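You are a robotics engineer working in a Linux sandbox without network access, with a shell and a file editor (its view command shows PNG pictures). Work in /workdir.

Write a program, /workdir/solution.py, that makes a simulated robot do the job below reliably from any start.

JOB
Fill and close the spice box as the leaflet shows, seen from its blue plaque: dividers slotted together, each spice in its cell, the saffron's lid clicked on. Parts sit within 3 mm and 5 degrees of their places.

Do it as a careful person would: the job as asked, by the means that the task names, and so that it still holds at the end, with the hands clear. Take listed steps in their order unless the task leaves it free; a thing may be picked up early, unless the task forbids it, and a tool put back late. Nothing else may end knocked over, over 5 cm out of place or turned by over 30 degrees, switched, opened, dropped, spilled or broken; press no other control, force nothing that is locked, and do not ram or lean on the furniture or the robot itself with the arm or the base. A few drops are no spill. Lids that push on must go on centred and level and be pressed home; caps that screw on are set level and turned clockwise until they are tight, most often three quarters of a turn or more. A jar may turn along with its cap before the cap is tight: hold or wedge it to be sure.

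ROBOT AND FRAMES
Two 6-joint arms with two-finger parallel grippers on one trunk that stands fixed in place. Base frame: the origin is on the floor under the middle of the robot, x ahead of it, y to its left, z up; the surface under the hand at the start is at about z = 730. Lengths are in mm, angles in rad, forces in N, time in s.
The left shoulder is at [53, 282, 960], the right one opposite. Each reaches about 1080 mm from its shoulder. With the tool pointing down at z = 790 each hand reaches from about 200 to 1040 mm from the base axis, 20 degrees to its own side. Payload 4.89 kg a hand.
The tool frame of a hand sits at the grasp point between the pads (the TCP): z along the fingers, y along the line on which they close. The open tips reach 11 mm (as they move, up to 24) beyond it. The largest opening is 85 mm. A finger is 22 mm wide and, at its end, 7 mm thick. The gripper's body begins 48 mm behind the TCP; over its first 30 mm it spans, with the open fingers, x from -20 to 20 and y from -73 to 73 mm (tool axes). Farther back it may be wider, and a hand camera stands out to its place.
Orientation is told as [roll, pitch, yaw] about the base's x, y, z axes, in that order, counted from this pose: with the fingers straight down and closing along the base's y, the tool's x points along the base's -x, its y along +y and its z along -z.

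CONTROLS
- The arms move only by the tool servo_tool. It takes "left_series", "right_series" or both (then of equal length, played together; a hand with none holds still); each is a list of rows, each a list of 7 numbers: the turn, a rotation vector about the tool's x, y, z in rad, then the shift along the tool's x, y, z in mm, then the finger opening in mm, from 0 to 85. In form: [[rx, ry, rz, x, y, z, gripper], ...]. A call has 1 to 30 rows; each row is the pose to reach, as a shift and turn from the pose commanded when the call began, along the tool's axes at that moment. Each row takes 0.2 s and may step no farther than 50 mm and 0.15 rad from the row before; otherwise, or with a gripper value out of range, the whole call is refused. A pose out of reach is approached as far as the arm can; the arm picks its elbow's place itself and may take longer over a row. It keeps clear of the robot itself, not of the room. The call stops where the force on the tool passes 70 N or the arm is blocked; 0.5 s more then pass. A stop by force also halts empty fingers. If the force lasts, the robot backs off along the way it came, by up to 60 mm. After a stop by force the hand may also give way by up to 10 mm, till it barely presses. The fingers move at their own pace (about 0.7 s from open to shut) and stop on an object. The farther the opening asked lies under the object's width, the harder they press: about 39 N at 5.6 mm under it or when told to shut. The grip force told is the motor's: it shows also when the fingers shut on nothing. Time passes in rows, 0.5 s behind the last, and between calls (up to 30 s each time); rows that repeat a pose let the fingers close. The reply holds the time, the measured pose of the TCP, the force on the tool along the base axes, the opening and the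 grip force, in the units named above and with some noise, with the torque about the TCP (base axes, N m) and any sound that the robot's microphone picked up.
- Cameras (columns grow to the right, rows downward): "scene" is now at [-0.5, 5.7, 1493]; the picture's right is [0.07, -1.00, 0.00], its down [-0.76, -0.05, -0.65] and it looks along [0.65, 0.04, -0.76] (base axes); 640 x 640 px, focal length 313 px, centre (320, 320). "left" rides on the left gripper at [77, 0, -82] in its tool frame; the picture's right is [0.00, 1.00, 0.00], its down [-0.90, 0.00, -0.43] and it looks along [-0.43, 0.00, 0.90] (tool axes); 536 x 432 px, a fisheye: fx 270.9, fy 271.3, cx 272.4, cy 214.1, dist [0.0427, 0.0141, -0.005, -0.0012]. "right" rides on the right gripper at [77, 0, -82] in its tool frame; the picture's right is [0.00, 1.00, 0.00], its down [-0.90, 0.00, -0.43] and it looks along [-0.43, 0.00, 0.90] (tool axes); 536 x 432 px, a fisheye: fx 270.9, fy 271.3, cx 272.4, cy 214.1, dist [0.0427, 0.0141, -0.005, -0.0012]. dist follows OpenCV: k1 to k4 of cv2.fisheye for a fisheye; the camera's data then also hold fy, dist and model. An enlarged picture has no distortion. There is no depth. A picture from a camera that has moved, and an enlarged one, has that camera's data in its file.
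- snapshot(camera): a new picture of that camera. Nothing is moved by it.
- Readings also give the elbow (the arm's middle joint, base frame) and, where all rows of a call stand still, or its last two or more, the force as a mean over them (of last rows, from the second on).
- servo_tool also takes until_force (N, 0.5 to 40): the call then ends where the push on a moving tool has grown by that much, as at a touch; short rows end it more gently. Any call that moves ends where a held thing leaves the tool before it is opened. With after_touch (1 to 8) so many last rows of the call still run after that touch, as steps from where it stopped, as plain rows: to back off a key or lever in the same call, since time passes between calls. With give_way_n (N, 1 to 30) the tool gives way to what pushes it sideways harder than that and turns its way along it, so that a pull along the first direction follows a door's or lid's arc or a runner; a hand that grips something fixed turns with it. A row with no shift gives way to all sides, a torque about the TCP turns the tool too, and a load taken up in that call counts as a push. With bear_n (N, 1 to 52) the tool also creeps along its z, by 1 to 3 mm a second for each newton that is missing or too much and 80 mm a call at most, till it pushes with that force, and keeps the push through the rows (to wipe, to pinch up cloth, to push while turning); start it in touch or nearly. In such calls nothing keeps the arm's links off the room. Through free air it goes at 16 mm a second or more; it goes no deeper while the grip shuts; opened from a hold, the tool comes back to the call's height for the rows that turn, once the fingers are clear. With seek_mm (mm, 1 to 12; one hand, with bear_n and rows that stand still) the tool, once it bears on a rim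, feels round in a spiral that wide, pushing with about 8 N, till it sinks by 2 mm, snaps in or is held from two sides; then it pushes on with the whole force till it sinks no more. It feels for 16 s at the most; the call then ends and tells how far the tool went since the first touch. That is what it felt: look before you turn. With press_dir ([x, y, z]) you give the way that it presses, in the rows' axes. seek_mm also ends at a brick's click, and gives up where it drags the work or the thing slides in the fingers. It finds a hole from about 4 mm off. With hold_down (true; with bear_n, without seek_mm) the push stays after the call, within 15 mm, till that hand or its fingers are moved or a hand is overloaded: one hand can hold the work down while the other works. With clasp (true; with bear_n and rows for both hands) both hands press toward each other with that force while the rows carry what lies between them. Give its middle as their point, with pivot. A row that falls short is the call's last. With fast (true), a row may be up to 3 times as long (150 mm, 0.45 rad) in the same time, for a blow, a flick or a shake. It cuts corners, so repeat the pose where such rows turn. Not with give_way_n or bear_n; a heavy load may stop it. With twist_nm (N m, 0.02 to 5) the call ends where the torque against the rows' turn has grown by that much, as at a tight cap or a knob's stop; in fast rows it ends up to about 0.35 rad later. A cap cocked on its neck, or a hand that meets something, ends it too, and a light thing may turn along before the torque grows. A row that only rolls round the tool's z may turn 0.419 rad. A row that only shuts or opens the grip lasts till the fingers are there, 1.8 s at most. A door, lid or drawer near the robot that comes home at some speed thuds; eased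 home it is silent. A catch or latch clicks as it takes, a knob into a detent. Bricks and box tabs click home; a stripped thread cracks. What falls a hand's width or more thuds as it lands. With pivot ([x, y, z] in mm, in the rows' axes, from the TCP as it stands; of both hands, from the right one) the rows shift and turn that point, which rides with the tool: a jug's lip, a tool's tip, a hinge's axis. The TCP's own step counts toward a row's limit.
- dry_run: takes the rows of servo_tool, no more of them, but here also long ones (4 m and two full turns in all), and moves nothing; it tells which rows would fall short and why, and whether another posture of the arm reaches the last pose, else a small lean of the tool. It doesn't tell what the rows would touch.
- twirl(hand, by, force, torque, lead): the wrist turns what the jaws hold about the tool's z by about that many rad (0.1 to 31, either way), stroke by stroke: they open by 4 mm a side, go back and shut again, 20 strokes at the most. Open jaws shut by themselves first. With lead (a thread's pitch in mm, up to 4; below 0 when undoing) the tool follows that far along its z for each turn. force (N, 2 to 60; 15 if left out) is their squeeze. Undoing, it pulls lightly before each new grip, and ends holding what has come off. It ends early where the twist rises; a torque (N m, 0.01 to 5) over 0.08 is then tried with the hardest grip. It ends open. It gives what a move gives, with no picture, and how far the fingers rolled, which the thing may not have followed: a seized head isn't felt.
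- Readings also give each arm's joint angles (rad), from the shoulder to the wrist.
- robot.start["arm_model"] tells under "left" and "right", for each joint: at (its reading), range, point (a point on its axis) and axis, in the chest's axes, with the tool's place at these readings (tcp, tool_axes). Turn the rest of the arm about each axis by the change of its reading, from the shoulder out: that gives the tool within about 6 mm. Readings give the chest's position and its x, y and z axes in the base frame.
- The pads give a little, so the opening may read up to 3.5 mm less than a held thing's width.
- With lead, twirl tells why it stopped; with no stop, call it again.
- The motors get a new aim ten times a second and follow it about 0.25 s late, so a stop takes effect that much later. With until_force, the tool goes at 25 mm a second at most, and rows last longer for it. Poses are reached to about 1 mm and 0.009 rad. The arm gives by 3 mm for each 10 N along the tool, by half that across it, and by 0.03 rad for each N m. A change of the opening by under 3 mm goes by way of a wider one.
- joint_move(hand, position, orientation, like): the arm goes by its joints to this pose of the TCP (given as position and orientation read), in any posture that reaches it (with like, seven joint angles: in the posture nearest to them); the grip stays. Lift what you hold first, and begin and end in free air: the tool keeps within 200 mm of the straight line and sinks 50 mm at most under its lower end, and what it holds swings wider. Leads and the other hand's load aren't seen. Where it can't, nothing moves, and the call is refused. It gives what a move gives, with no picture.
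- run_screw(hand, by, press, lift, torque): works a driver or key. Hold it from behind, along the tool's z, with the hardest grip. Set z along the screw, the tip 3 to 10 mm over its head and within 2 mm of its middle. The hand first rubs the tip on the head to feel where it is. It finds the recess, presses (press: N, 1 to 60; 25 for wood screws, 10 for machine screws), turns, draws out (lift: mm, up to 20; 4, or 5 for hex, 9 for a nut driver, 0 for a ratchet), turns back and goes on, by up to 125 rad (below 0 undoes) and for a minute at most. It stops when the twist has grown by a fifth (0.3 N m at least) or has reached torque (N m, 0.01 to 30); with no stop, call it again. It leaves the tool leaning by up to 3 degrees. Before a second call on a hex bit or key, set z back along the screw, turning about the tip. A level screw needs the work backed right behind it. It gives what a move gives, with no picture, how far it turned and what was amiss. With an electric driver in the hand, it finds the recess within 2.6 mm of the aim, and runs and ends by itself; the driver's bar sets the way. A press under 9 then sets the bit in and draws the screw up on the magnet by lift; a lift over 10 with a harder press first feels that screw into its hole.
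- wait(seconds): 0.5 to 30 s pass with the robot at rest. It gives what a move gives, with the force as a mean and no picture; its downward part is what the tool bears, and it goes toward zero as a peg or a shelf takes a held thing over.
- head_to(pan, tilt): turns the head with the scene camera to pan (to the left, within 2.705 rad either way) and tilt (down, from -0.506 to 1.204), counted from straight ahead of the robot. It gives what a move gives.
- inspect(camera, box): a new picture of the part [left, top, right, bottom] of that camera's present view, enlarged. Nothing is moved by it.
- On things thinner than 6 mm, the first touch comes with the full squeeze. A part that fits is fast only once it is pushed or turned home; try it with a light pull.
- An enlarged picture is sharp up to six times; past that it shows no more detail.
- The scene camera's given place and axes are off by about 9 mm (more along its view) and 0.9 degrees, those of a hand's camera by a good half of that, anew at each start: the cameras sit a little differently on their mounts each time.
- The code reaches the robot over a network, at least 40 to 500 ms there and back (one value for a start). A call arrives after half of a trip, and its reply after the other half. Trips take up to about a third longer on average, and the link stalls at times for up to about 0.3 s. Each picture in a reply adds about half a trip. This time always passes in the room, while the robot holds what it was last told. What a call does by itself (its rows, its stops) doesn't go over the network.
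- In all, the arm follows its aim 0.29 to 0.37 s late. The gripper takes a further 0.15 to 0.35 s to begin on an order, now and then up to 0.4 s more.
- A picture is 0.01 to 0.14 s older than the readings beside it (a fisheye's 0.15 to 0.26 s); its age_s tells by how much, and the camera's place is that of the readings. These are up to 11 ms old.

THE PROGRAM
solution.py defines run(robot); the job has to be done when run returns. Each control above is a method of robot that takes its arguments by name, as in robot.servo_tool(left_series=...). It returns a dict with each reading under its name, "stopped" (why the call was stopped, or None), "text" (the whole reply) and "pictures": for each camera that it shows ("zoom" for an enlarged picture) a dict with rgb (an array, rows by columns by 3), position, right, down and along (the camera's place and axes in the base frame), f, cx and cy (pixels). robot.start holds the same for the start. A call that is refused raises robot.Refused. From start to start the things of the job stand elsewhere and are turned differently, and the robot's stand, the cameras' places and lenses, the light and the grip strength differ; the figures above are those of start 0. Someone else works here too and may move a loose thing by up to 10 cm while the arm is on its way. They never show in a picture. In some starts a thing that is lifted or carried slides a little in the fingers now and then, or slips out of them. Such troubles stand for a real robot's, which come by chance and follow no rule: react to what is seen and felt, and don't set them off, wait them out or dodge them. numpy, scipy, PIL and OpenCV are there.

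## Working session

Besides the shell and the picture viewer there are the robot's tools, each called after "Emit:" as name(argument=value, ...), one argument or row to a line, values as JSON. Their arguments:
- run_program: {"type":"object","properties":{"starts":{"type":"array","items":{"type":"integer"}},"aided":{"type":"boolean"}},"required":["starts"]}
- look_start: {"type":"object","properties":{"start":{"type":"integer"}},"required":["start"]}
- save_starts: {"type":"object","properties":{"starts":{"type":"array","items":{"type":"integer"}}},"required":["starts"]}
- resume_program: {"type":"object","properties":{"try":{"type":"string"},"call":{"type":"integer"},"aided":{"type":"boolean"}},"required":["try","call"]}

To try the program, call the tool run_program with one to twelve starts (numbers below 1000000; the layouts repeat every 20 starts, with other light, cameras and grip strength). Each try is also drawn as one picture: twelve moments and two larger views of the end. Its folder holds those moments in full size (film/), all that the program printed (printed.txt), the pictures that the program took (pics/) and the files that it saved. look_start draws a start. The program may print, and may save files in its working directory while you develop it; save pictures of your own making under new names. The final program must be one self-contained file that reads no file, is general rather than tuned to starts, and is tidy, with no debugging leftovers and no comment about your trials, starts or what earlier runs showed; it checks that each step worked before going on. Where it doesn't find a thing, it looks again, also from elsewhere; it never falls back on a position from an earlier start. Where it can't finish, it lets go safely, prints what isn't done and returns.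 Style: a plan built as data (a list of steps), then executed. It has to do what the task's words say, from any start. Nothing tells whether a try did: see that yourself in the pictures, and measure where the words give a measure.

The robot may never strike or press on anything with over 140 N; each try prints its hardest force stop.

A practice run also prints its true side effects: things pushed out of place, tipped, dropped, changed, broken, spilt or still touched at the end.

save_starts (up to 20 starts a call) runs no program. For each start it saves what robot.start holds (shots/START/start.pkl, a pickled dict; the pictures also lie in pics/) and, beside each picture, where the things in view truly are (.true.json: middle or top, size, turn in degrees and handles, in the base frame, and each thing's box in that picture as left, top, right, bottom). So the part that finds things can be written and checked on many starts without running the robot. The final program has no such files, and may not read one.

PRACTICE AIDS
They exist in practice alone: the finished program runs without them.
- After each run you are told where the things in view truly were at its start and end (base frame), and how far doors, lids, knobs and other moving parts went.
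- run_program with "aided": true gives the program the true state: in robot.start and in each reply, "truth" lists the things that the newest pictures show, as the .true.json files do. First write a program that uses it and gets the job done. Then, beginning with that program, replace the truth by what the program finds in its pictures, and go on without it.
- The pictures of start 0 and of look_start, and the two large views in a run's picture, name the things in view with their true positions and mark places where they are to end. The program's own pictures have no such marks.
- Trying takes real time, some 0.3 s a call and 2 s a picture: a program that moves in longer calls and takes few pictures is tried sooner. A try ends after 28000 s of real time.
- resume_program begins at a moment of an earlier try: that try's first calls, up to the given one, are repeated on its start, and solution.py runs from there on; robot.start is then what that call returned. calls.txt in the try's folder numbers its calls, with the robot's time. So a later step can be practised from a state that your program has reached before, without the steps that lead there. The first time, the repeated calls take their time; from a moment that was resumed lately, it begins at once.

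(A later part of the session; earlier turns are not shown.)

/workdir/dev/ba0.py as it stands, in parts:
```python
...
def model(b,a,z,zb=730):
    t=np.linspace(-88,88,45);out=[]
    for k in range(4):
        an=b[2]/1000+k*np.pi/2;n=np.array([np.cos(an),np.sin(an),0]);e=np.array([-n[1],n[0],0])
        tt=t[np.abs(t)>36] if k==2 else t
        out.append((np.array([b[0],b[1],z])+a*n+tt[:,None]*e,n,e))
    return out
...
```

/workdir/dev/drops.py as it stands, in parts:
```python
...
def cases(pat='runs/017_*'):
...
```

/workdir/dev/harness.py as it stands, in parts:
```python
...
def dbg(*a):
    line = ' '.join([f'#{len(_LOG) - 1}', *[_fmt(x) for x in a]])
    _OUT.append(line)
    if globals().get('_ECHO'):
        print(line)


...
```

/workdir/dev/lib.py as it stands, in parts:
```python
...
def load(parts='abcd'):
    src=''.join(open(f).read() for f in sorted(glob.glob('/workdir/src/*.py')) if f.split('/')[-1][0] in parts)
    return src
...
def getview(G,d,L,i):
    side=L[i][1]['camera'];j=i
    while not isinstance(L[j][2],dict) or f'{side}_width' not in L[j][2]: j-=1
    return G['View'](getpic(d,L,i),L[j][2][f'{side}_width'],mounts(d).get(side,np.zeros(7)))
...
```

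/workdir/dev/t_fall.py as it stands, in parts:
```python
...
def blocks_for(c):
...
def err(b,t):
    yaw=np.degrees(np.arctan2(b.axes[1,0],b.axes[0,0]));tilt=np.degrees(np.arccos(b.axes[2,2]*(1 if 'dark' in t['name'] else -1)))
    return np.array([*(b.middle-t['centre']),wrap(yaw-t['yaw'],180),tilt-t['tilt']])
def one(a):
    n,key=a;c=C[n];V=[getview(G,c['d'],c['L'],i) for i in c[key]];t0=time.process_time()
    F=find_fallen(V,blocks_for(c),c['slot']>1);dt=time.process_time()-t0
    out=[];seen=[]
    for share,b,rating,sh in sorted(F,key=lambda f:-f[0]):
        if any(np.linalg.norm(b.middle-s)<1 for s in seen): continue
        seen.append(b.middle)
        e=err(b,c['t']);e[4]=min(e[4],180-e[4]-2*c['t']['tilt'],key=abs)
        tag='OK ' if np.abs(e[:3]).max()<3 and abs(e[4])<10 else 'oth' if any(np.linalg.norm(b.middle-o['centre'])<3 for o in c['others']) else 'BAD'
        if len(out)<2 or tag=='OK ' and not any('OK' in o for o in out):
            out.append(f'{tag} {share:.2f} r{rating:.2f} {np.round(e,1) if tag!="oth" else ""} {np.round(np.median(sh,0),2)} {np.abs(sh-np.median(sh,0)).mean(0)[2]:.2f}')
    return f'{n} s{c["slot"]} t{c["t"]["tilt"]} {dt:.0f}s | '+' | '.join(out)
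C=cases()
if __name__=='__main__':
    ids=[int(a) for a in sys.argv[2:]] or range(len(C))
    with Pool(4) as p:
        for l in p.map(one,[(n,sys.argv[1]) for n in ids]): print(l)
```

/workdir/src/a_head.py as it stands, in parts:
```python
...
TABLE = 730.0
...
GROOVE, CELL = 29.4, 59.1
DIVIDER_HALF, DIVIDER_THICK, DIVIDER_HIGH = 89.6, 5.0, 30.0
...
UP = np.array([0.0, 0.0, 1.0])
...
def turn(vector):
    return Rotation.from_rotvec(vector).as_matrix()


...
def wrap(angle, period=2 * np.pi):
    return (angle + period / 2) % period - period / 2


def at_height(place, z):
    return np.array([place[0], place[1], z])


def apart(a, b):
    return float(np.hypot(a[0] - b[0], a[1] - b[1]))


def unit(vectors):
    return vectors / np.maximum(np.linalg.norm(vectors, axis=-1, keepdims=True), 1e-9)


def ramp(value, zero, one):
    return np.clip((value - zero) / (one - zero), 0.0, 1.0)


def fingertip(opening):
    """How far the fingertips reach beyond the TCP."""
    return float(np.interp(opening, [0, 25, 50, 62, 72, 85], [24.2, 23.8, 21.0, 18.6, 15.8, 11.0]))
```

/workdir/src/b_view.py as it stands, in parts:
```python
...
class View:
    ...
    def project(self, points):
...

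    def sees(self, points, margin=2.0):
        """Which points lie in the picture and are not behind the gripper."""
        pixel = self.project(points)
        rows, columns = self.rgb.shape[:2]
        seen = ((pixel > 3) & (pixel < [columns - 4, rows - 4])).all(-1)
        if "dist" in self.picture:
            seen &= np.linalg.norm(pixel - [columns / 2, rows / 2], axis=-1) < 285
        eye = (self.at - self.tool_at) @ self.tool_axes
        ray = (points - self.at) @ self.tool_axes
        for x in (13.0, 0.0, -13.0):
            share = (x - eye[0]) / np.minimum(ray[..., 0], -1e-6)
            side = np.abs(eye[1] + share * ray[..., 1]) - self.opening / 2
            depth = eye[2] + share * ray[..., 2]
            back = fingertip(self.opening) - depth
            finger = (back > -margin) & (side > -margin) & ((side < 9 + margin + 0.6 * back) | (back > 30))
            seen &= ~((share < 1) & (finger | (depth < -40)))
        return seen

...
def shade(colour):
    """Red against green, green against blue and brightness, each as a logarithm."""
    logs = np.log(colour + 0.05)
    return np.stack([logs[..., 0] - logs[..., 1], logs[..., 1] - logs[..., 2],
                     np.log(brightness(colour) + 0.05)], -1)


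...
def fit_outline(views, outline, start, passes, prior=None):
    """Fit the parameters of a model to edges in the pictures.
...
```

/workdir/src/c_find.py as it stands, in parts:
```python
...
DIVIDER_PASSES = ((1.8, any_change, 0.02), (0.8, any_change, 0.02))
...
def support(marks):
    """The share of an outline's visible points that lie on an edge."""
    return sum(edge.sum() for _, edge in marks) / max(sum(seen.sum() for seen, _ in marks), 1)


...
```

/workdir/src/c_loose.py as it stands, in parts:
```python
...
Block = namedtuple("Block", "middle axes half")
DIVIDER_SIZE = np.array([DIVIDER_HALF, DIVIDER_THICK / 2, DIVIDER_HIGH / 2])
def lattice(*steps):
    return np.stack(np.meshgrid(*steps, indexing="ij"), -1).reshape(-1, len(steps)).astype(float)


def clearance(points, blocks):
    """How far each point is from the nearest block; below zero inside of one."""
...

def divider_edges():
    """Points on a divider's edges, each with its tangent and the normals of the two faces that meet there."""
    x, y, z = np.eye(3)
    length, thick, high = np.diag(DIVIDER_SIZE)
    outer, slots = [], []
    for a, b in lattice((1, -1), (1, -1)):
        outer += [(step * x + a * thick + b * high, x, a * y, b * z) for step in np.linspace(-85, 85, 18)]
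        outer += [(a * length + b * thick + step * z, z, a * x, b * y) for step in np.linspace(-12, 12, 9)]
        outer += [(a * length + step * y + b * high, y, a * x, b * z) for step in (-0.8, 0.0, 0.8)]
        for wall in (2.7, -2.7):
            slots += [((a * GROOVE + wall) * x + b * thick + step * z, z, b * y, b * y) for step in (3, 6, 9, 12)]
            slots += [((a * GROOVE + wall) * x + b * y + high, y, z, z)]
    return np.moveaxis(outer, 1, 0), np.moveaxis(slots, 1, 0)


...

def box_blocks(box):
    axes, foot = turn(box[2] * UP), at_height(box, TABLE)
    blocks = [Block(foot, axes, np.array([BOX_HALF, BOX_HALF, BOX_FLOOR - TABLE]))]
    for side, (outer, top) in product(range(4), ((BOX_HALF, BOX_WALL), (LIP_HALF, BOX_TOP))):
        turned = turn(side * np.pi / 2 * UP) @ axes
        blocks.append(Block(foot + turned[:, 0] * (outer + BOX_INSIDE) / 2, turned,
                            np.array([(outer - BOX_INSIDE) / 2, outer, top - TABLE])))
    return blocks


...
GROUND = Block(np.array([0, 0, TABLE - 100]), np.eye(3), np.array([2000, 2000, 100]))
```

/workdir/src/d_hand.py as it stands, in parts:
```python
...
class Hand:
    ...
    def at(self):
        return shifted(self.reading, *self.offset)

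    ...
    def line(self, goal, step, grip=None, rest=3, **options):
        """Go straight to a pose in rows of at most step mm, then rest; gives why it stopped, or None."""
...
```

```bash
cd /workdir && python3 - <<'E'
s=open('src/c_loose.py').read()
head=s[:s.index('def divider_edges')]
tail=s[s.index('def box_blocks'):]
mid='''def in_sight(eye, points, blocks):
    """Which points no block hides from an eye."""
    free = np.ones(points.shape[:-1], bool)
    for block in blocks:
        start, way = (eye - block.middle) @ block.axes, (points - eye) @ block.axes + 1e-9
        middle, half = -start / way, (block.half - 0.5) / np.abs(way)
        free &= (middle - half).max(-1) > np.minimum((middle + half).min(-1), 0.99)
    return free


def divider_model():
    """Points on a divider's outer edges, on those of its slots and on its faces.

    Each comes with a tangent and with the normals of the two faces that meet there.
    """
    x, y, z = np.eye(3)
    length, thick, high = np.diag(DIVIDER_SIZE)
    outer, slots, faces = [], [], []
    for a, b in lattice((1, -1), (1, -1)):
        outer += [(step * x + a * thick + b * high, x, a * y, b * z) for step in np.linspace(-84, 84, 12)]
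        outer += [(a * length + b * thick + step * z, z, a * x, b * y) for step in np.linspace(-11, 11, 6)]
        outer += [(a * length + step * y + b * high, y, a * x, b * z) for step in (-0.6, 0.6)]
        faces += [(a * step * x + b * high, x, b * z, b * z) for step in (12, 50, 75)]
        faces += [(a * step * x + b * thick + up * z, x, b * y, b * y) for step, up in lattice((12, 50, 75), (-9, 9))]
        for wall in (2.7, -2.7):
            slots += [((a * GROOVE + wall) * x + b * thick + step * z, z, b * y, b * y) for step in (3, 7, 11)]
            slots += [((a * GROOVE + wall) * x + b * y + high, y, z, z)]
    return (np.moveaxis(part, 1, 0) for part in (outer, slots, faces))


OUTER_EDGES, SLOT_EDGES, FACE_SPOTS = divider_model()
DIVIDER_CORE = lattice(np.linspace(-80, 80, 7), [0], np.linspace(-13, 13, 7))


class Search:
    """Enlarged views of one spot, in which to seek a divider of one kind among the known blocks."""

    def __init__(self, views, blocks, is_pale):
        self.views, self.blocks, self.maps = views, list(blocks), []
        for view in views:
            colour = cv2.GaussianBlur((view.rgb / view.white).astype(np.float32), (0, 0), 0.9)
            down, right = np.gradient(np.sqrt(colour), axis=(0, 1))
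            xx, yy, xy = ((a * b).sum(-1) for a, b in ((right, right), (down, down), (right, down)))
            energy = 0.5 * (xx + yy + cv2.dilate(xx + yy, np.ones((3, 3)))) + 3e-5
            red, yellow, light = np.moveaxis(shade(colour), -1, 0)
            wood = (yellow > 0.16) & (yellow > red - 0.02) if is_pale else (yellow < 0.27) & (light < -0.6)
            pixels = np.moveaxis(np.indices(wood.shape)[::-1], 0, -1)
            seen = view.sees(view.at + 200 * view.rays(pixels))
            self.maps.append(np.stack([(yy - xx) / energy, -2 * xy / energy, wood, seen], -1).astype(np.float32))

    def evidence(self, points, along, faces=None, blocks=()):
        """For each view and point: whether it is in sight, how well an edge shows and whether it is of wood."""
        found = []
        for view, maps in zip(self.views, self.maps):
            pixel = view.project(points)
            u, v = np.moveaxis(unit(view.project(points + along) - pixel), -1, 0)
            column, row = np.moveaxis(np.clip(np.rint(pixel), 0, np.array(maps.shape[1::-1]) - 1).astype(int), -1, 0)
            cosine, sine, wood, seen = np.moveaxis(maps[row, column], -1, 0)
            if faces is not None:
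                seen = seen * ((unit(view.at - points) * faces).sum(-1).max(0) > 0.05) * in_sight(view.at, points, blocks)
            found.append([seen, seen * np.maximum(cosine * (u * u - v * v) + sine * 2 * u * v, 0) ** 2, seen * wood])
        return np.moveaxis(found, 1, 0)

    def shares(self, middles, axes, model, blocks):
        points, along, *faces = np.einsum("nij,kpj->knpi", axes, model)
        seen, edge, wood = self.evidence(points + middles[:, None], along, np.array(faces), blocks).sum((1, 3))
        return np.array([edge, wood]) / (seen + 0.25 * model.shape[1])

    def rate(self, middles, axes, blocks=()):
        """How well each of some poses fits the views; blocks: what may hide a part of the divider."""
        edges = self.shares(middles, axes, OUTER_EDGES, blocks)[0]
        slots = [self.shares(middles, axes * way, SLOT_EDGES, blocks)[0] for way in (1, [1, -1, -1])]
        marks, wood = self.shares(middles, axes, FACE_SPOTS, blocks)
        core = np.einsum("nij,pj->npi", axes, DIVIDER_CORE) + middles[:, None]
        overlap = np.maximum(1.0 - clearance(core, self.near(middles[0])), 0.0).mean(1)
        return (edges + 0.4 * np.abs(slots[0] - slots[1]) - 0.3 * marks) * ramp(wood, 0.2, 0.7) - overlap

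    def near(self, place):
        return [block for block in self.blocks if clearance(place, [block]) < 120]

    def polish(self, block, spread):
        """The best of many poses around a divider's; spread: in shifts and turns along its axes."""
        blocks, random = [other for other in self.near(block.middle) if other.half[2] > 20 or other.half[1] < 3], np.random.default_rng(0)
        for scale in (1.0, 0.7, 0.4, 0.2):
            steps = np.insert(random.normal(size=(70, 6)), 0, 0.0, 0) * scale * spread
            middles, axes = block.middle + steps[:, :3] @ block.axes.T, block.axes @ turn(steps[:, 3:])
            ratings = self.rate(middles, axes, blocks)
            block = Block(middles[ratings.argmax()], axes[ratings.argmax()], DIVIDER_SIZE)
        return ratings.max(), block

    def slots_up(self, block):
        """A divider's pose with its third axis toward the slots."""
        both = np.array([block.axes, block.axes * [1, -1, -1]])
        ratings = self.shares(np.array([block.middle] * 2), both, SLOT_EDGES, self.near(block.middle))[0]
        dbg('   slots', ratings)
        return block._replace(axes=both[ratings.argmax()])

    def lines(self, place, reach):
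        """The clearest long edges near a place that lie on no known block, as middles and tangents."""
        ends = []
        for (one, rays), (other, crossing) in combinations([(view, segment_rays(view)) for view in self.views], 2):
            planes, crossing = (unit(np.cross(part[:, 0], part[:, 1])) for part in (rays, crossing))
            i, j = np.nonzero(np.abs(planes @ crossing.T) < 0.97)
            depth = (crossing[j] @ (other.at - one.at))[:, None] / np.einsum("nek,nk->ne", rays[i], crossing[j])
            ends.append(one.at + depth[..., None] * rays[i])
        ends = np.concatenate(ends)
        middles, along = ends.mean(1), unit(ends[:, 1] - ends[:, 0])
        likely = ((np.abs(ends[..., 2] - TABLE - 45) < 45).all(1) & (np.abs(along[:, 2]) < 0.55)
                  & (np.linalg.norm(middles - place, axis=1) < reach + 50) & (clearance(middles, self.blocks) > 1.5))
        along = along[likely]
        points = middles[likely, None] + np.arange(-160, 161, 5)[:, None] * along[:, None]
        seen, edge, _ = self.evidence(points, along[:, None])
        profile = np.sort(edge, 0)[1:].sum(0) / np.maximum(seen.sum(0) - 1, 2)
        windows = uniform_filter1d(profile, 35, axis=1, mode="constant") * (np.linalg.norm(points - place, axis=-1) < reach)
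        middles, lines = points[np.arange(len(points)), windows.argmax(1)], []
        for k in np.argsort(-windows.max(1))[:500]:
            tips = middles[k] + np.outer((-80, 80), along[k])
            if all(np.linalg.norm(np.cross(tips - middle, tangent), axis=1).max() > 2.0 for middle, tangent in lines):
                lines.append((middles[k], along[k]))
            if len(lines) == 40:
                break
        return lines

    def divider_along(self, point, along):
        """The best of the poses that have one long edge on a line, with its rating."""
        aside = unit(np.cross(UP, along))
        rolls = turn(np.radians(np.arange(0, 360, 5))[:, None] * along)
        axes = np.tile(rolls @ np.stack([along, aside, np.cross(along, aside)], 1), (2, 1, 1))
        middles = point + np.einsum("nij,nj->ni", axes, np.repeat([(0, 1, 1), (0, -1, 1)], len(rolls), 0) * DIVIDER_SIZE)
        best = self.rate(middles, axes).argmax()
        middles = middles[best] + np.arange(-30, 30, 1.0)[:, None] * along
        ratings = self.rate(middles, np.tile(axes[best], (len(middles), 1, 1)))
        return ratings.max(), Block(middles[ratings.argmax()], axes[best], DIVIDER_SIZE)

    def find(self, place, reach):
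        """The divider whose middle is within reach of a place, however it lies; or None."""
        guesses = sorted((self.divider_along(*line) for line in self.lines(place, reach)), key=lambda pair: -pair[0])
        rated = [self.polish(guess, np.array([1.5, 1.0, 1.0, 0.08, 0.01, 0.01])) for _, guess in guesses[:8]]
        return [(rating, *fit_loose(self.views, block)) for rating, block in rated]


def segment_rays(view):
    """The rays to both ends of each long straight edge in an enlarged view."""
    detector = cv2.createLineSegmentDetector(quant=1.0)
    found = [detector.detect(np.clip(260 * np.sqrt(view.rgb[..., k] / view.white[k]), 0, 255).astype(np.uint8))[0]
             for k in (0, 2)]
    ends = np.concatenate([np.zeros((0, 1, 4))] + [part for part in found if part is not None]).reshape(-1, 2, 2)
    return view.rays(ends[np.linalg.norm(ends[:, 0] - ends[:, 1], axis=1) > 35])


def fit_loose(views, guess, reach=1.2):
    """A divider in any pose near a guess, and the share of its outline that shows."""
    def placed(change):
        return Block(guess.middle + change[:3], turn(change[3:]) @ guess.axes, DIVIDER_SIZE)

    def outline(view, change):
        middle, axes, _ = placed(change)
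        points, along, *faces = OUTER_EDGES @ axes.T
        sight = unit(view.at - middle - points)
        facing = (sight * faces).sum(-1) > 0
        return middle + points, along, np.cross(along, sight) * (facing[0] ^ facing[1])[:, None]

    passes = ((reach, any_change, 0.02), DIVIDER_PASSES[1])
    change, marks = fit_outline(views, outline, np.zeros(6), passes, lambda change: change * [0.1, 0.1, 0.1, 3, 3, 3])
    return placed(change), support(marks)


'''
open('src/c_loose.py','w').write(head+mid+tail)
s=open('src/b_view.py').read()
s=s.replace('''    def sees(self, points, margin=2.0):''','''    def rays(self, pixels):
        """The directions of pixels of an enlarged picture."""
        lens = self.picture
        return unit(np.insert((pixels - [lens["cx"], lens["cy"]]) / lens["f"], 2, 1.0, -1) @ self.axes.T)

    def sees(self, points, margin=2.0):''')
open('src/b_view.py','w').write(s)
s=open('dev/t_fall.py').read()
a=s.index('def one(a)');b=s.index('C=cases()')
s=s[:a]+'''def one(a):
    n,key=a;c=C[n];V=[getview(G,c['d'],c['L'],i) for i in c[key]];t0=time.process_time()
    B=blocks_for(c)
    for k,b in enumerate(B):
        if b.half is DIVIDER_SIZE and b.middle[2]==750 and apart(b.middle,c['guess'])<150:
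            t=[o for o in c['others'] if np.allclose(o['centre'],b.middle)][0]
            B[k]=Search(V,[GROUND],'pale' in t['name']).polish(b,np.array([2,1.5,0.3,0.1,0.003,0.01]))[1]
    S=Search(V,B,c['slot']>1)
    F=S.find(at_height(c['guess'] if key=='far' else c['t']['centre'],755),100 if key=='far' else 50);dt=time.process_time()-t0
    out=[];seen=[]
    for rating,b,share in sorted(F,key=lambda f:-f[0]):
        if any(np.linalg.norm(b.middle-s)<1 for s in seen): continue
        seen.append(b.middle)
        e=err(S.slots_up(b),c['t'])
        tag='OK ' if np.abs(e[:3]).max()<3 else 'oth' if any(np.linalg.norm(b.middle-o['centre'])<3 for o in c['others']) else 'BAD'
        if len(out)<2 or tag=='OK ' and not any('OK' in o for o in out):
            out.append(f'{tag} r{rating:.2f} {share:.2f} {np.round(e,1) if tag!="oth" else ""}')
    return f'{n} s{c["slot"]} t{c["t"]["tilt"]} {dt:.0f}s | '+' | '.join(out)
'''+s[b:].replace('Pool(4)','Pool(2)')
open('dev/t_fall.py','w').write(s)
E
time OMP_NUM_THREADS=1 python3 dev/t_fall.py far | sed 's/  */ /g'
```

```text
0 s1 t94 11s | BAD r0.41 0.63 [ 81.6 -21.9 7.2 -20.7 -30.4] | BAD r0.36 0.61 [ 81.5 -19.2 6.7 -20.8 23.9]
1 s2 t35 9s | OK r0.60 0.66 [ 0.2 -0.1 1.1 0.6 0.6] | BAD r0.48 0.56 [ 0.7 -1.8 10.2 0.5 -14.9]
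2 s2 t0 12s | OK r0.75 0.95 [ 1.2 -0.9 0.9 -0.1 0.1] | BAD r0.32 0.47 [ 2.4 -8.9 -4.8 -0.1 49.5]
3 s3 t90 9s | OK r0.76 0.87 [ 0.2 -1. 1.7 -0.2 -0. ] | BAD r0.29 0.44 [ 2.6 -3.5 14.1 0.3 0.8]
4 s0 t90 11s | OK r0.69 0.86 [0.4 0.6 0.9 0.4 0. ] | BAD r0.59 0.67 [ 0.1 0.7 3.3 0.4 14.2]
5 s1 t16 11s | OK r0.56 0.80 [ 0.2 0.1 2.1 -0.1 -0.5] | BAD r0.33 0.49 [-79. -22.6 -5.7 -5.6 73. ]
6 s2 t89 11s | OK r0.63 0.69 [-0.4 1.6 1.2 0.6 1.1] | BAD r0.58 0.67 [ -0.1 1.6 3.4 0.9 -11.3]
7 s3 t89 12s | OK r0.84 0.81 [0.5 0.6 1.9 0.2 0.6] | BAD r0.04 0.43 [56.3 -2.3 11.2 52.9 1.1]
8 s0 t5 12s | OK r0.63 0.91 [-1.1 0.2 1.2 -0.5 -0.2] | BAD r0.35 0.69 [-1. 0.3 3.5 -0.6 0.4]
9 s2 t90 11s | OK r0.62 0.63 [-0.4 0.1 1.7 -0.6 0.5] | BAD r0.55 0.61 [ -0.3 -0.1 3.2 -0.7 -13.4]
10 s3 t11 12s | OK r0.87 0.94 [-0.5 0.2 1.3 0.2 0.2] | BAD r0.53 0.77 [-1.6 0.1 6.9 0.4 4.7]
11 s0 t0 16s | OK r0.57 0.79 [-0.6 0.4 0.7 0.2 0.5] | BAD r0.33 0.63 [ 3. 79.3 6.1 -38.1 78.8]
12 s1 t10 11s | BAD r0.37 0.59 [ 7. -1.8 4.7 0.5 134.1] | BAD r0.35 0.53 [-68.6 -1.1 -1.6 7.7 62.1]
13 s2 t5 12s | OK r0.58 0.86 [-0.8 0.8 1.4 -0.2 0. ] | OK r0.57 0.72 [-1.8 0.1 1.4 -0.2 2.9]
14 s3 t94 14s | OK r0.80 0.96 [-0.7 0.6 1.6 -0.2 -0.2]
15 s0 t0 13s | OK r0.65 0.83 [ 0.9 -0.2 0.8 -0.4 0.4] | BAD r0.38 0.53 [ 5.7 -70.8 22.1 5.5 101.4]
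16 s1 t68 13s | OK r0.69 0.86 [ 1.5 0.1 1.1 0.2 -2.1] | oth r0.65 0.87 
17 s3 t12 11s | OK r0.80 0.93 [ 0.9 -0.1 1.6 -0.1 -0.2] | BAD r0.45 0.59 [-0.1 -0.2 7.5 0. -2.8]
18 s0 t10 11s | OK r0.63 0.62 [-0.5 2.8 1.5 -0.1 4.9] | BAD r0.39 0.59 [ -2.8 -86.4 -28.5 11.2 74.6]
19 s1 t5 12s | OK r0.59 0.80 [-0.9 1.2 1. 0.2 -0.2] | BAD r0.39 0.50 [ -48.4 -135.6 21.8 71.3 58.2]
20 s2 t86 15s | OK r0.68 0.93 [-1.2 1.5 1. -0.5 1.2] | BAD r0.03 0.43 [ 5.1 23.2 8.4 -66.3 8.1]
21 s3 t93 15s | OK r0.71 0.90 [-0.8 1.4 1.7 -0.5 1. ] | oth r0.71 0.86 
22 s1 t11 14s | BAD r0.37 0.47 [ 64.5 -14.3 -17.9 -1.1 77.2] | BAD r0.34 0.41 [-63.6 -9. -1.9 -0.7 50.1]
23 s2 t90 14s | OK r0.73 0.78 [1.1 0.4 1.9 0.5 2.6] | BAD r0.49 0.49 [ 1.2 0.1 6. 0.4 -1.3]
24 s3 t90 11s | OK r0.74 0.80 [ 1. 1.1 1.5 0.3 -1.6]
25 s1 t0 12s | OK r0.62 0.76 [0.6 1.8 0.8 0.1 1.1] | BAD r0.44 0.63 [ 28.5 -113.3 -4. 16.8 76.6]
26 s2 t90 11s | OK r0.69 0.78 [ 1.3 1.5 2.2 -0.1 -1.7] | BAD r0.41 0.53 [ 22.9 -1.9 12.1 5.1 -82.2]
27 s1 t41 15s | OK r0.69 0.85 [ 0.9 0.5 0.1 -0.2 -0.8] | BAD r0.32 0.38 [ 9.7 1.5 8.6 -5.4 108.6]
28 s3 t89 12s | OK r0.87 0.92 [ 0.6 0.3 1.3 -0.4 0.4] | BAD r0.23 0.40 [-7.8 5.7 10.5 -0. 62.7]
29 s2 t0 13s | OK r0.85 0.97 [ 0.1 0.8 1.4 -0.3 0. ] | BAD r0.34 0.47 [-3.4 4.9 -4. -0.4 14.5]
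30 s3 t90 11s | OK r0.70 0.79 [ 0. 0.3 1.7 -0.4 1. ]
31 s0 t13 12s | OK r0.61 0.83 [-0.1 0.9 1.8 0.3 -0.5] | BAD r0.43 0.74 [-0.3 1.5 3.2 0.7 0.7]
32 s1 t8 14s | OK r0.57 0.82 [-0.2 1.5 0.8 0.3 -0.4] | BAD r0.35 0.42 [ 2. -0.2 14.5 -0.2 160.1]
33 s3 t90 15s | OK r0.71 0.89 [ 0.6 1. 1. -0.5 -0.3]
real	3m58.069s
user	6m59.476s
sys	0m4.165s
```

```bash
cd /workdir && cat > dev/t_fall2.py <<'E'
import sys;sys.path.insert(0,'dev')
from t_fall import *
def draw(v,b,im,col):
    P=b.middle+lattice((-1,1),(-1,1),(-1,1))*b.half@b.axes.T;p=v.project(P)
    for i in range(8):
        for k in (1,2,4):
            if not i&k: cv2.line(im,tuple(np.int32(p[i]*16)),tuple(np.int32(p[i|k]*16)),col,1,cv2.LINE_AA,4)
if __name__=='__main__':
  rows=[]
  for n in map(int,sys.argv[2:]):
    c=C[n];V=[getview(G,c['d'],c['L'],i) for i in c[sys.argv[1]]];B=blocks_for(c)
    S=Search(V,B,c['slot']>1);t=c['t'];Ls=S.lines(at_height(c['guess'],755),100)
    print(n,t['centre'],t['yaw'],t['tilt'])
    for k,(m,a) in enumerate(Ls):
        dist=np.linalg.norm(np.cross(t['centre']-m,a));dy=wrap(np.degrees(np.arctan2(a[1],a[0]))-t['yaw'],180)
        if abs(dist-15.2)<2.5 and abs(dy)<3:
            r,b=S.divider_along(m,a)
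            print('  ',k,round(dist,1),round(dy,1),round(r,2),np.round(err(b,t),1))
    ims=[]
    for v in V:
        im=np.clip(np.sqrt(v.rgb/255)*255,0,255).astype(np.uint8)[...,::-1].copy()
        for r in segment_rays(v):
            p=v.project(v.at+100*r);cv2.line(im,tuple(np.int32(p[0])),tuple(np.int32(p[1])),(0,255,0),1)
        p=v.project(np.array(t['centre']));x,y=np.clip(p.astype(int)-170,0,536-340)
        ims.append(im[y:y+340,x:x+340])
    rows.append(np.hstack(ims))
  cv2.imwrite('tmp/m.png',np.vstack(rows))
E
python3 dev/t_fall2.py far 0 12 22| sed 's/  */ /g';OMP_NUM_THREADS=1 python3 dev/t_fall.py near 0 12 22 18 1 9| sed 's/  */ /g'
```

```text
0 [580.0, 94.0, 757.0] 111.0 94
12 [570.0, 121.0, 767.0] 81.0 10
 21 17.1 0.3 0.31 [ 7. -0.9 6. 0.3 133.8]
 26 13.8 0.5 0.19 [ 6.4 5. 0.1 0.5 16.8]
22 [653.0, 49.0, 768.0] -87.0 11
0 s1 t94 16s | OK r0.68 0.82 [-0.2 0.4 0.8 0.4 0.6] | BAD r0.35 0.39 [-30.1 -18.9 -10.9 -20.6 -15.4]
12 s1 t10 14s | BAD r0.36 0.40 [ 6.7 -1.3 3.4 0.4 21.8] | BAD r0.36 0.50 [ 7.2 -0.5 5. 0.3 24.5]
22 s1 t11 17s | OK r0.42 0.63 [ 1.1 0.6 1.3 0.2 -0.1] | BAD r0.37 0.33 [ 7.2 0.9 2.9 -0. 18. ]
18 s0 t10 14s | OK r0.66 0.86 [-0.3 0.7 1.3 -0. 0.1] | BAD r0.28 0.41 [-3.6 -5.4 8.1 -0. 14.1]
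1 s2 t35 15s | OK r0.64 0.72 [-0.1 0. 1.4 0.4 -0.9] | OK r0.49 0.58 [ 1.1 -1.1 2.3 0.6 -7.9]
9 s2 t90 12s | OK r0.66 0.76 [-0.8 -0.1 1.3 -0.6 0. ] | BAD r0.54 0.59 [ -0.6 0.2 5.6 -0.6 -16.2]
```

View /workdir/tmp/m.png

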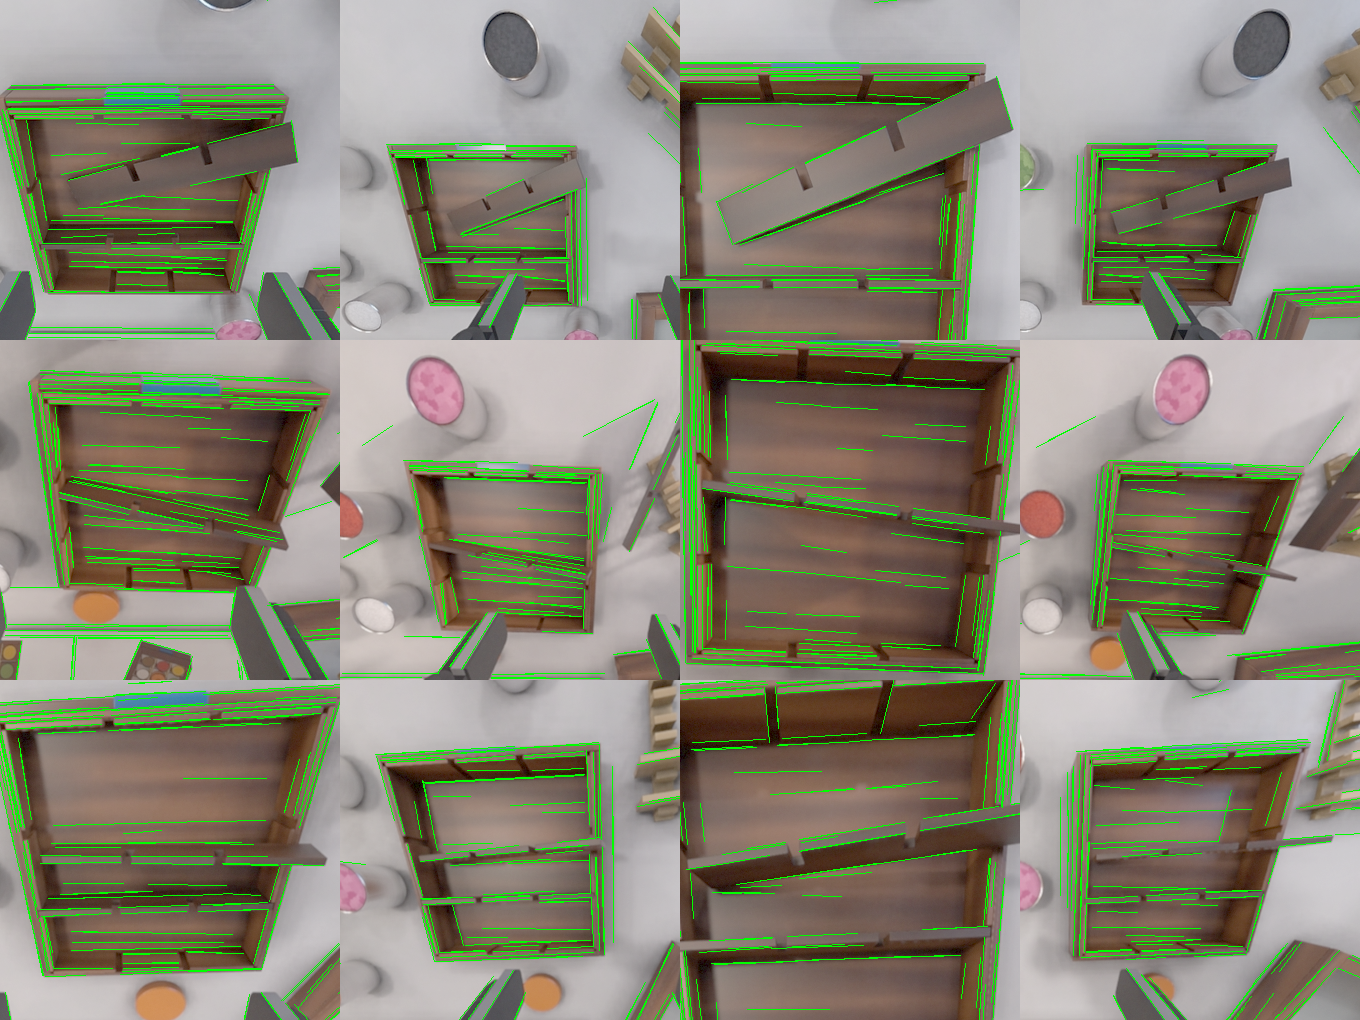

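```bash
cd /workdir && python3 - <<'E'
s=open('src/c_loose.py').read()
s=s.replace('''        for (one, rays), (other, crossing) in combinations([(view, segment_rays(view)) for view in self.views], 2):
''','''        walls = [block._replace(half=block.half + 1.5) for block in self.blocks if block.half[2] > 20 > block.half[0]]
        for (one, rays), (other, crossing) in combinations([(view, segment_rays(view, walls)) for view in self.views], 2):
''')
s=s.replace('''def segment_rays(view):
    """The rays to both ends of each long straight edge in an enlarged view."""''','''def segment_rays(view, walls):
    """The rays to both ends of each long straight edge in an enlarged view, but for those on some walls."""''')
s=s.replace('''    return view.rays(ends[np.linalg.norm(ends[:, 0] - ends[:, 1], axis=1) > 35])
''','''    rays = view.rays(ends[np.linalg.norm(ends[:, 0] - ends[:, 1], axis=1) > 30])
    on_table = view.at + rays * (TABLE - view.at[2]) / np.minimum(rays[..., 2:], -0.1)
    return rays[in_sight(view.at, np.linspace(on_table[:, 0], on_table[:, 1], 5), walls).sum(0) > 1]
''')
s=s.replace("if len(lines) == 40:","if len(lines) == 50:").replace("[:500]","[:800]")
open('src/c_loose.py','w').write(s)
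E
OMP_NUM_THREADS=1 python3 dev/t_fall.py far 0 5 12 18 22 31| sed 's/  */ /g';OMP_NUM_THREADS=1 python3 dev/t_fall.py near 0 5 12 18 22 31| sed 's/  */ /g'
```

```text
0 s1 t94 12s | OK r0.71 0.87 [-0.3 0.3 0.9 0.4 0.4] | BAD r0.49 0.59 [ 80. -22. 2.8 -20.6 -46. ]
5 s1 t16 12s | OK r0.56 0.80 [ 0.2 0.1 2.1 -0.1 -0.5]
12 s1 t10 12s | BAD r0.39 0.63 [ 7.2 -1.5 4.6 0.4 26. ] | BAD r0.36 0.56 [ 57. -1.2 -26.7 5.7 71.6]
18 s0 t10 12s | OK r0.63 0.62 [-0.5 2.8 1.5 -0.1 4.9] | OK r0.57 0.92 [-0.5 0.5 1.5 0. 0.2]
22 s1 t11 13s | BAD r0.48 0.50 [ 66.5 -10.9 -28.1 -1.2 77. ] | BAD r0.46 0.48 [ 65.9 -10.9 -26.1 -0.6 74. ] | OK r0.42 0.63 [ 0.7 0.3 1.5 -0.2 -0.2]
31 s0 t13 12s | OK r0.62 0.80 [-0. 1. 1.3 0.3 -0.1]
0 s1 t94 15s | OK r0.68 0.82 [-0.2 0.4 0.8 0.4 0.6]
5 s1 t16 14s | OK r0.49 0.59 [ 0.2 0.2 2.1 -0.1 -0.3] | OK r0.40 0.45 [-1.5 1.5 1.4 -0.2 1.2]
12 s1 t10 12s | BAD r0.36 0.52 [ 7. -1.4 4.4 0.3 23.7] | BAD r0.36 0.50 [ 7.2 -0.5 5. 0.3 24.5]
18 s0 t10 12s | OK r0.66 0.86 [-0.3 0.7 1.3 -0. 0.1] | BAD r0.28 0.41 [-3.6 -5.4 8.1 -0. 14.1]
22 s1 t11 14s | OK r0.42 0.63 [ 1.1 0.6 1.3 0.2 -0.1] | BAD r0.37 0.33 [ 7.2 0.9 2.9 -0. 18. ]
31 s0 t13 13s | OK r0.59 0.79 [0.3 0.9 1.2 0.5 0.2]
```

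```bash
cd /workdir && python3 - <<'E'
s=open('src/c_loose.py').read()
s=s.replace("DIVIDER_CORE = lattice(np.linspace(-80, 80, 7), [0], np.linspace(-13, 13, 7))",
 "DIVIDER_CORE = lattice((-80, -60, -42, -15, 15, 42, 60, 80), [0], np.linspace(-13, 13, 7))")
a=s.index('    def find(self, place, reach):');b=s.index('def segment_rays')
s=s[:a]+'''    def find(self, place, reach, hint=None):
        """The likeliest divider within reach of a place, however it lies, and its rating."""
        guesses = sorted((self.divider_along(*line) for line in self.lines(place, reach)), key=lambda pair: -pair[0])
        best = -1.0, None
        for guess in [guess for _, guess in guesses[:8]] + [hint] * (hint is not None):
            rating, block = self.polish(guess, (1.5, 1.0, 1.0, 0.08, 0.01, 0.01))
            block, share = fit_loose(self.views, block)
            dbg('   fallen', rating, share, block.middle, block.axes[:, 2])
            best = max(best, ((rating + share) / 2, block), key=lambda pair: pair[0])
        return best


'''+s[b:]
s=s.replace('''        blocks, random = [other for other in self.near(block.middle) if other.half[2] > 20 or other.half[1] < 3], np.random.default_rng(0)
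''','''        blocks = [other for other in self.near(block.middle) if other.half.max() > 80]
        random = np.random.default_rng(0)
''')
s+='''

def standing(top):
    """An upright divider, from the x, y, z and yaw of its top."""
    return Block(top[:3] - DIVIDER_HIGH / 2 * UP, turn(top[3] * UP), DIVIDER_SIZE)


# ---------------------------------------------------------------- planning to take up a fallen divider

# flat: whether the fingers take it by its two long edges; along: how far from its middle
Grip = namedtuple("Grip", "place axes opening flat along")
DIVIDER_SECTION = lattice([0], (-1, 0, 1), np.linspace(-1, 1, 13)) * DIVIDER_SIZE


def gripper_shape(opening):
    """Points all over the fingers and the front of the gripper, in the tool's frame."""
    across, side, share, back = lattice(np.linspace(-1, 1, 5), (-1, 1), (0, 0.5, 1),
                                        (0, 4, 8, 13, 19, 26, 34, 44, 56, 72, 100)).T
    return np.stack([across * np.interp(back, (45, 72, 100), (11, 20, 38)),
                     side * (opening / 2 + share * np.interp(back, (15, 45, 72), (7.3, 17, 32))),
                     fingertip(opening) - back], 1)


def facing_ahead(along, fingers):
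    """The tool's axes for fingers that point one way and close across a line."""
    along = along * -np.sign(along[0] + 1e-6)
    return np.stack([along, np.cross(fingers, along), fingers], 1)


def possible_grips(divider, blocks):
    """The grips that have room, each with its merit.  The divider's third axis points to its proper top."""
    length, through, top = divider.axes.T
    blocks = [block for block in blocks if clearance(divider.middle, [block]) < 160]
    upright = unit(UP - length * length[2])
    ways = [(False, share, -unit(top + share * (upright - top))) for share in (0.0, 0.5, 1.0) if top[2] > 0.5]
    for flat, share, fingers in ways + [(True, 0.0, -through * np.sign(through[2]))]:
        if fingers[2] > -0.64:
            continue
        axes = facing_ahead(length, fingers)
        _, aside, ahead = (DIVIDER_SECTION @ divider.axes.T @ axes).T
        for depth, gaps, along in product((10, 6.5, 4) if flat else (23, 16, 11), lattice((5, 2), (5, 2)),
                                          (0, -10, 10, -28, 28, -46, 46, -62, 62, -74, 74, -83, 83)):
            tip = ahead.min() + depth
            low, high = aside[ahead < tip + 2].min() - gaps[0], aside[ahead < tip + 2].max() + gaps[1]
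            place = divider.middle + axes @ (along, (low + high) / 2, tip - fingertip(high - low))
            points = place + gripper_shape(high - low) @ axes.T
            room = min(clearance(points, blocks[1:]).min(initial=9), points[:, 2].min() - TABLE + 2)
            if room > 1.0 and (flat or abs(along) < 12 or depth < 20):
                direct = not flat and abs(along) < 12 and depth > 12
                merit = (2 * min(room, 4) + 0.4 * gaps.sum() + 0.3 * depth - 0.04 * abs(along) + 12 * direct - 8 * flat
                         + 12 * fingers[2] ** 2 - 4 * share)
                yield merit, Grip(place, axes, high - low, flat, along)


def choose_push(divider, blocks, skip):
    """Where the shut fingers push a divider that they cannot grip: tool's axes, start and end; or None."""
    length = unit(divider.axes[:, 0] * [1, 1, 0])
    axes, across = facing_ahead(length, -UP), np.cross(UP, length)
    body = divider.middle + (DIVIDER_SECTION + np.linspace(-1, 1, 25)[:, None, None] * [DIVIDER_HALF, 0, 0]) @ divider.axes.T
    shape, pushes = gripper_shape(0.0) @ axes.T - fingertip(0.0) * -UP, []
    for way, beside, half, thick in [(k * across, length, 11, 7) for k in (1, -1)] + [(k * length, across, 7, 11) for k in (1, -1)]:
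        for distance in (20, 30, 45, 65):
            moved = divider._replace(middle=divider.middle + distance * way)
            if clearance(moved.middle + DIVIDER_CORE @ moved.axes.T, blocks).min() < 0:
                break
            for z, aside in lattice(np.arange(TABLE + 2, TABLE + 70, 2), (0, 3, -3, 6, -6, 9, -9, 12, -12)):
                local = (body - at_height(divider.middle + aside * beside, z)) @ np.stack([way, beside, UP], 1)
                met = local[(np.abs(local[..., 1]) < half - 2) & (local[..., 2] > 2) & (local[..., 2] < 20), 0]
                if len(met) < 3 or met.min() > (((body - divider.middle) @ way).min() + 6):
                    continue
                first = at_height(divider.middle + aside * beside, z) + (met.min() - thick) * way
                path = first + np.linspace(-5, distance, 6)[:, None] * way
                if clearance(path[:, None] + shape, blocks).min() > 1.2:
                    helps = max((merit for merit, _ in possible_grips(moved, blocks)), default=0.0)
                    pushes.append((helps - 0.1 * distance, axes, *(path[[0, -1]] + fingertip(0.0) * UP)))
                    break
    pushes.sort(key=lambda push: -push[0])
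    return pushes[skip % len(pushes)][1:] if pushes else None
'''
open('src/c_loose.py','w').write(s)
s=open('dev/t_fall.py').read()
a=s.index('    F=S.find(');b=s.index('C=cases()')
s=s[:a]+'''    r,b=S.find(at_height(c['guess'] if key=='far' else c['t']['centre'],755),100 if key=='far' else 50)
    b=S.slots_up(b);e=err(b,c['t'])
    pickle.dump((b,B),open(f'tmp/fall{n}.pkl','wb'))
    return f'{n} s{c["slot"]} t{c["t"]["tilt"]} {r:.2f} {np.round(e,1)}'
'''+s[b:]
s=s.replace("pickle.dump((b,B)","pickle.dump((tuple(b),[tuple(x) for x in B])")
open('dev/t_fall.py','w').write(s)
E
OMP_NUM_THREADS=1 python3 dev/t_fall.py near | sed 's/  */ /g'
cat > dev/t_grips.py <<'E'
import sys;sys.path.insert(0,'dev')
from t_fall import *
for n,c in enumerate(C):
    b,B=pickle.load(open(f'tmp/fall{n}.pkl','rb'));b=Block(*b);B=[Block(*x) for x in B]
    if c['slot']>1: b=b._replace(axes=b.axes*[1,-1,-1])
    t0=time.process_time()
    g=max(possible_grips(b,B),key=lambda p:p[0],default=None)
    if g: print(n,c['t']['tilt'],'merit %.0f'%g[0],'flat' if g[1].flat else 'edge',g[1].along,'open %.0f'%g[1].opening,'tilt %.0f'%np.degrees(np.arccos(-g[1].axes[2,2])),'tip %.1f'%((g[1].place-b.middle)@g[1].axes[:,2]+fingertip(g[1].opening)),'%.1fs'%(time.process_time()-t0))
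    else:
        p=choose_push(b,B,0);print(n,c['t']['tilt'],'PUSH',p and ((p[1]-b.middle)@b.axes[:,0],p[1][2]-24.2,(p[2]-p[1])@b.axes),'%.1fs'%(time.process_time()-t0))
E
python3 dev/t_grips.py
```

```text
0 s1 t94 0.75 [-0.2 0.4 0.8 0.4 0.6]
1 s2 t35 0.68 [-0.1 0. 1.4 0.4 -0.9]
2 s2 t0 0.81 [ 1.2 -0.9 1.4 -0.1 0.2]
3 s3 t90 0.80 [ 0.4 -1. 1.6 -0.2 -0.8]
4 s0 t90 0.63 [ 0.9 0.8 1.7 0.3 -2.8]
5 s1 t16 0.56 [0.5 0.2 1.7 0.2 0.2]
6 s2 t89 0.70 [-0.5 1.1 0.9 0.8 1.1]
7 s3 t89 0.87 [ 0.9 0.9 1.8 0.2 -0.4]
8 s0 t5 0.58 [-1.1 -0.3 1.8 -0.5 -0.6]
9 s2 t90 0.70 [-0.8 -0.1 1.3 -0.6 0. ]
10 s3 t11 0.90 [-0.5 0.2 1.1 0.2 0. ]
11 s0 t0 0.67 [-0.6 0.5 1.4 0.4 0.7]
12 s1 t10 0.44 [ 7. -1.4 4.4 0.3 23.7]
13 s2 t5 0.79 [-0.6 1. 1.2 -0.1 0. ]
14 s3 t94 0.83 [-0.6 0.8 1.6 -0.3 0.7]
15 s0 t0 0.72 [ 0.9 -0.3 1. -0.4 1.1]
16 s1 t68 0.79 [ 1.5 0.1 1.5 0.2 -2.7]
17 s3 t12 0.89 [ 0.9 0.1 1.3 -0.1 -0. ]
18 s0 t10 0.76 [-0.3 0.7 1.3 -0. 0.1]
19 s1 t5 0.70 [-0.9 1. 1.7 0.1 0.1]
20 s2 t86 0.79 [-0.9 1.4 1. -0.6 -0.5]
21 s3 t93 0.76 [-0.8 1.5 1.3 -0.4 0.4]
22 s1 t11 0.53 [ 1.1 0.6 1.3 0.2 -0.1]
23 s2 t90 0.69 [1.4 0.7 1.6 0.3 0. ]
24 s3 t90 0.67 [1.3 0.9 1.6 0.4 0.6]
25 s1 t0 0.69 [ 0.8 1.9 1. -0.1 0.3]
26 s2 t90 0.72 [1.4 2. 1.8 0. 0.5]
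27 s1 t41 0.72 [ 0.8 0.9 0.5 -0.3 -1.5]
28 s3 t89 0.92 [ 0.6 0.5 1.1 -0.4 0.3]
29 s2 t0 0.88 [ 0.2 1. 1. -0.3 0.2]
30 s3 t90 0.73 [ 0.3 0.5 1.2 -0.4 0.5]
31 s0 t13 0.69 [0.3 0.9 1.2 0.5 0.2]
32 s1 t8 0.60 [-0.2 1.2 0.9 0.4 -0.3]
33 s3 t90 0.84 [ 0.7 1.3 1.1 -0.5 0.5]
0 94 merit 19 flat 0 open 40 tilt 12 tip 7.5 0.2s
1 35 PUSH (np.float64(-105.5068082257685), np.float64(748.0), array([25.  , -0.11, -0.16])) 12.2s
2 0 merit 43 edge 0 open 15 tilt 0 tip 8.0 1.2s
3 90 merit 19 flat 10 open 40 tilt 1 tip 7.5 0.3s
4 90 merit 19 flat 0 open 40 tilt 3 tip 7.5 0.3s
5 16 merit 42 edge 0 open 15 tilt 16 tip 8.0 0.5s
6 89 merit 18 flat 28 open 40 tilt 10 tip 7.5 0.3s
7 89 merit 19 flat 0 open 40 tilt 11 tip 7.5 0.2s
8 5 merit 22 edge 83 open 15 tilt 4 tip -4.0 1.0s
9 90 merit 17 flat 0 open 40 tilt 0 tip 1.5 0.3s
10 11 merit 42 edge 0 open 15 tilt 11 tip 8.0 0.5s
11 0 merit 43 edge 0 open 15 tilt 1 tip 8.0 1.1s
12 10 merit 40 edge 0 open 22 tilt 19 tip 7.9 0.4s
13 5 merit 43 edge 0 open 15 tilt 5 tip 8.0 1.0s
14 94 merit 19 flat 0 open 40 tilt 11 tip 7.5 0.2s
15 0 merit 43 edge 0 open 15 tilt 1 tip 8.0 1.1s
16 68 merit 15 flat 10 open 40 tilt 26 tip 4.0 0.4s
17 12 merit 42 edge 0 open 15 tilt 12 tip 8.0 0.5s
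18 10 merit 43 edge 0 open 15 tilt 10 tip 8.0 0.6s
19 5 merit 43 edge 0 open 15 tilt 5 tip 8.0 0.9s
20 86 merit 18 flat 10 open 40 tilt 9 tip 7.5 0.2s
21 93 merit 18 flat -10 open 40 tilt 13 tip 7.5 0.3s
22 11 merit 42 edge 0 open 15 tilt 11 tip 8.0 0.7s
23 90 merit 16 flat -28 open 40 tilt 0 tip 1.5 0.3s
24 90 merit 18 flat 0 open 40 tilt 2 tip 4.0 0.3s
25 0 merit 42 edge -10 open 15 tilt 0 tip 8.0 0.9s
26 90 merit 14 flat 83 open 37 tilt 0 tip 7.5 0.4s
27 41 merit 18 edge -83 open 28 tilt 1 tip 2.8 1.1s
28 89 merit 18 flat 0 open 40 tilt 15 tip 7.5 0.2s
29 0 merit 43 edge 0 open 15 tilt 0 tip 8.0 0.5s
30 90 merit 16 flat 10 open 40 tilt 1 tip 1.5 0.3s
31 13 merit 42 edge 0 open 15 tilt 13 tip 8.0 1.1s
32 8 merit 25 edge -62 open 12 tilt 8 tip 1.0 1.3s
33 90 merit 19 flat 0 open 40 tilt 1 tip 7.5 0.4s
```

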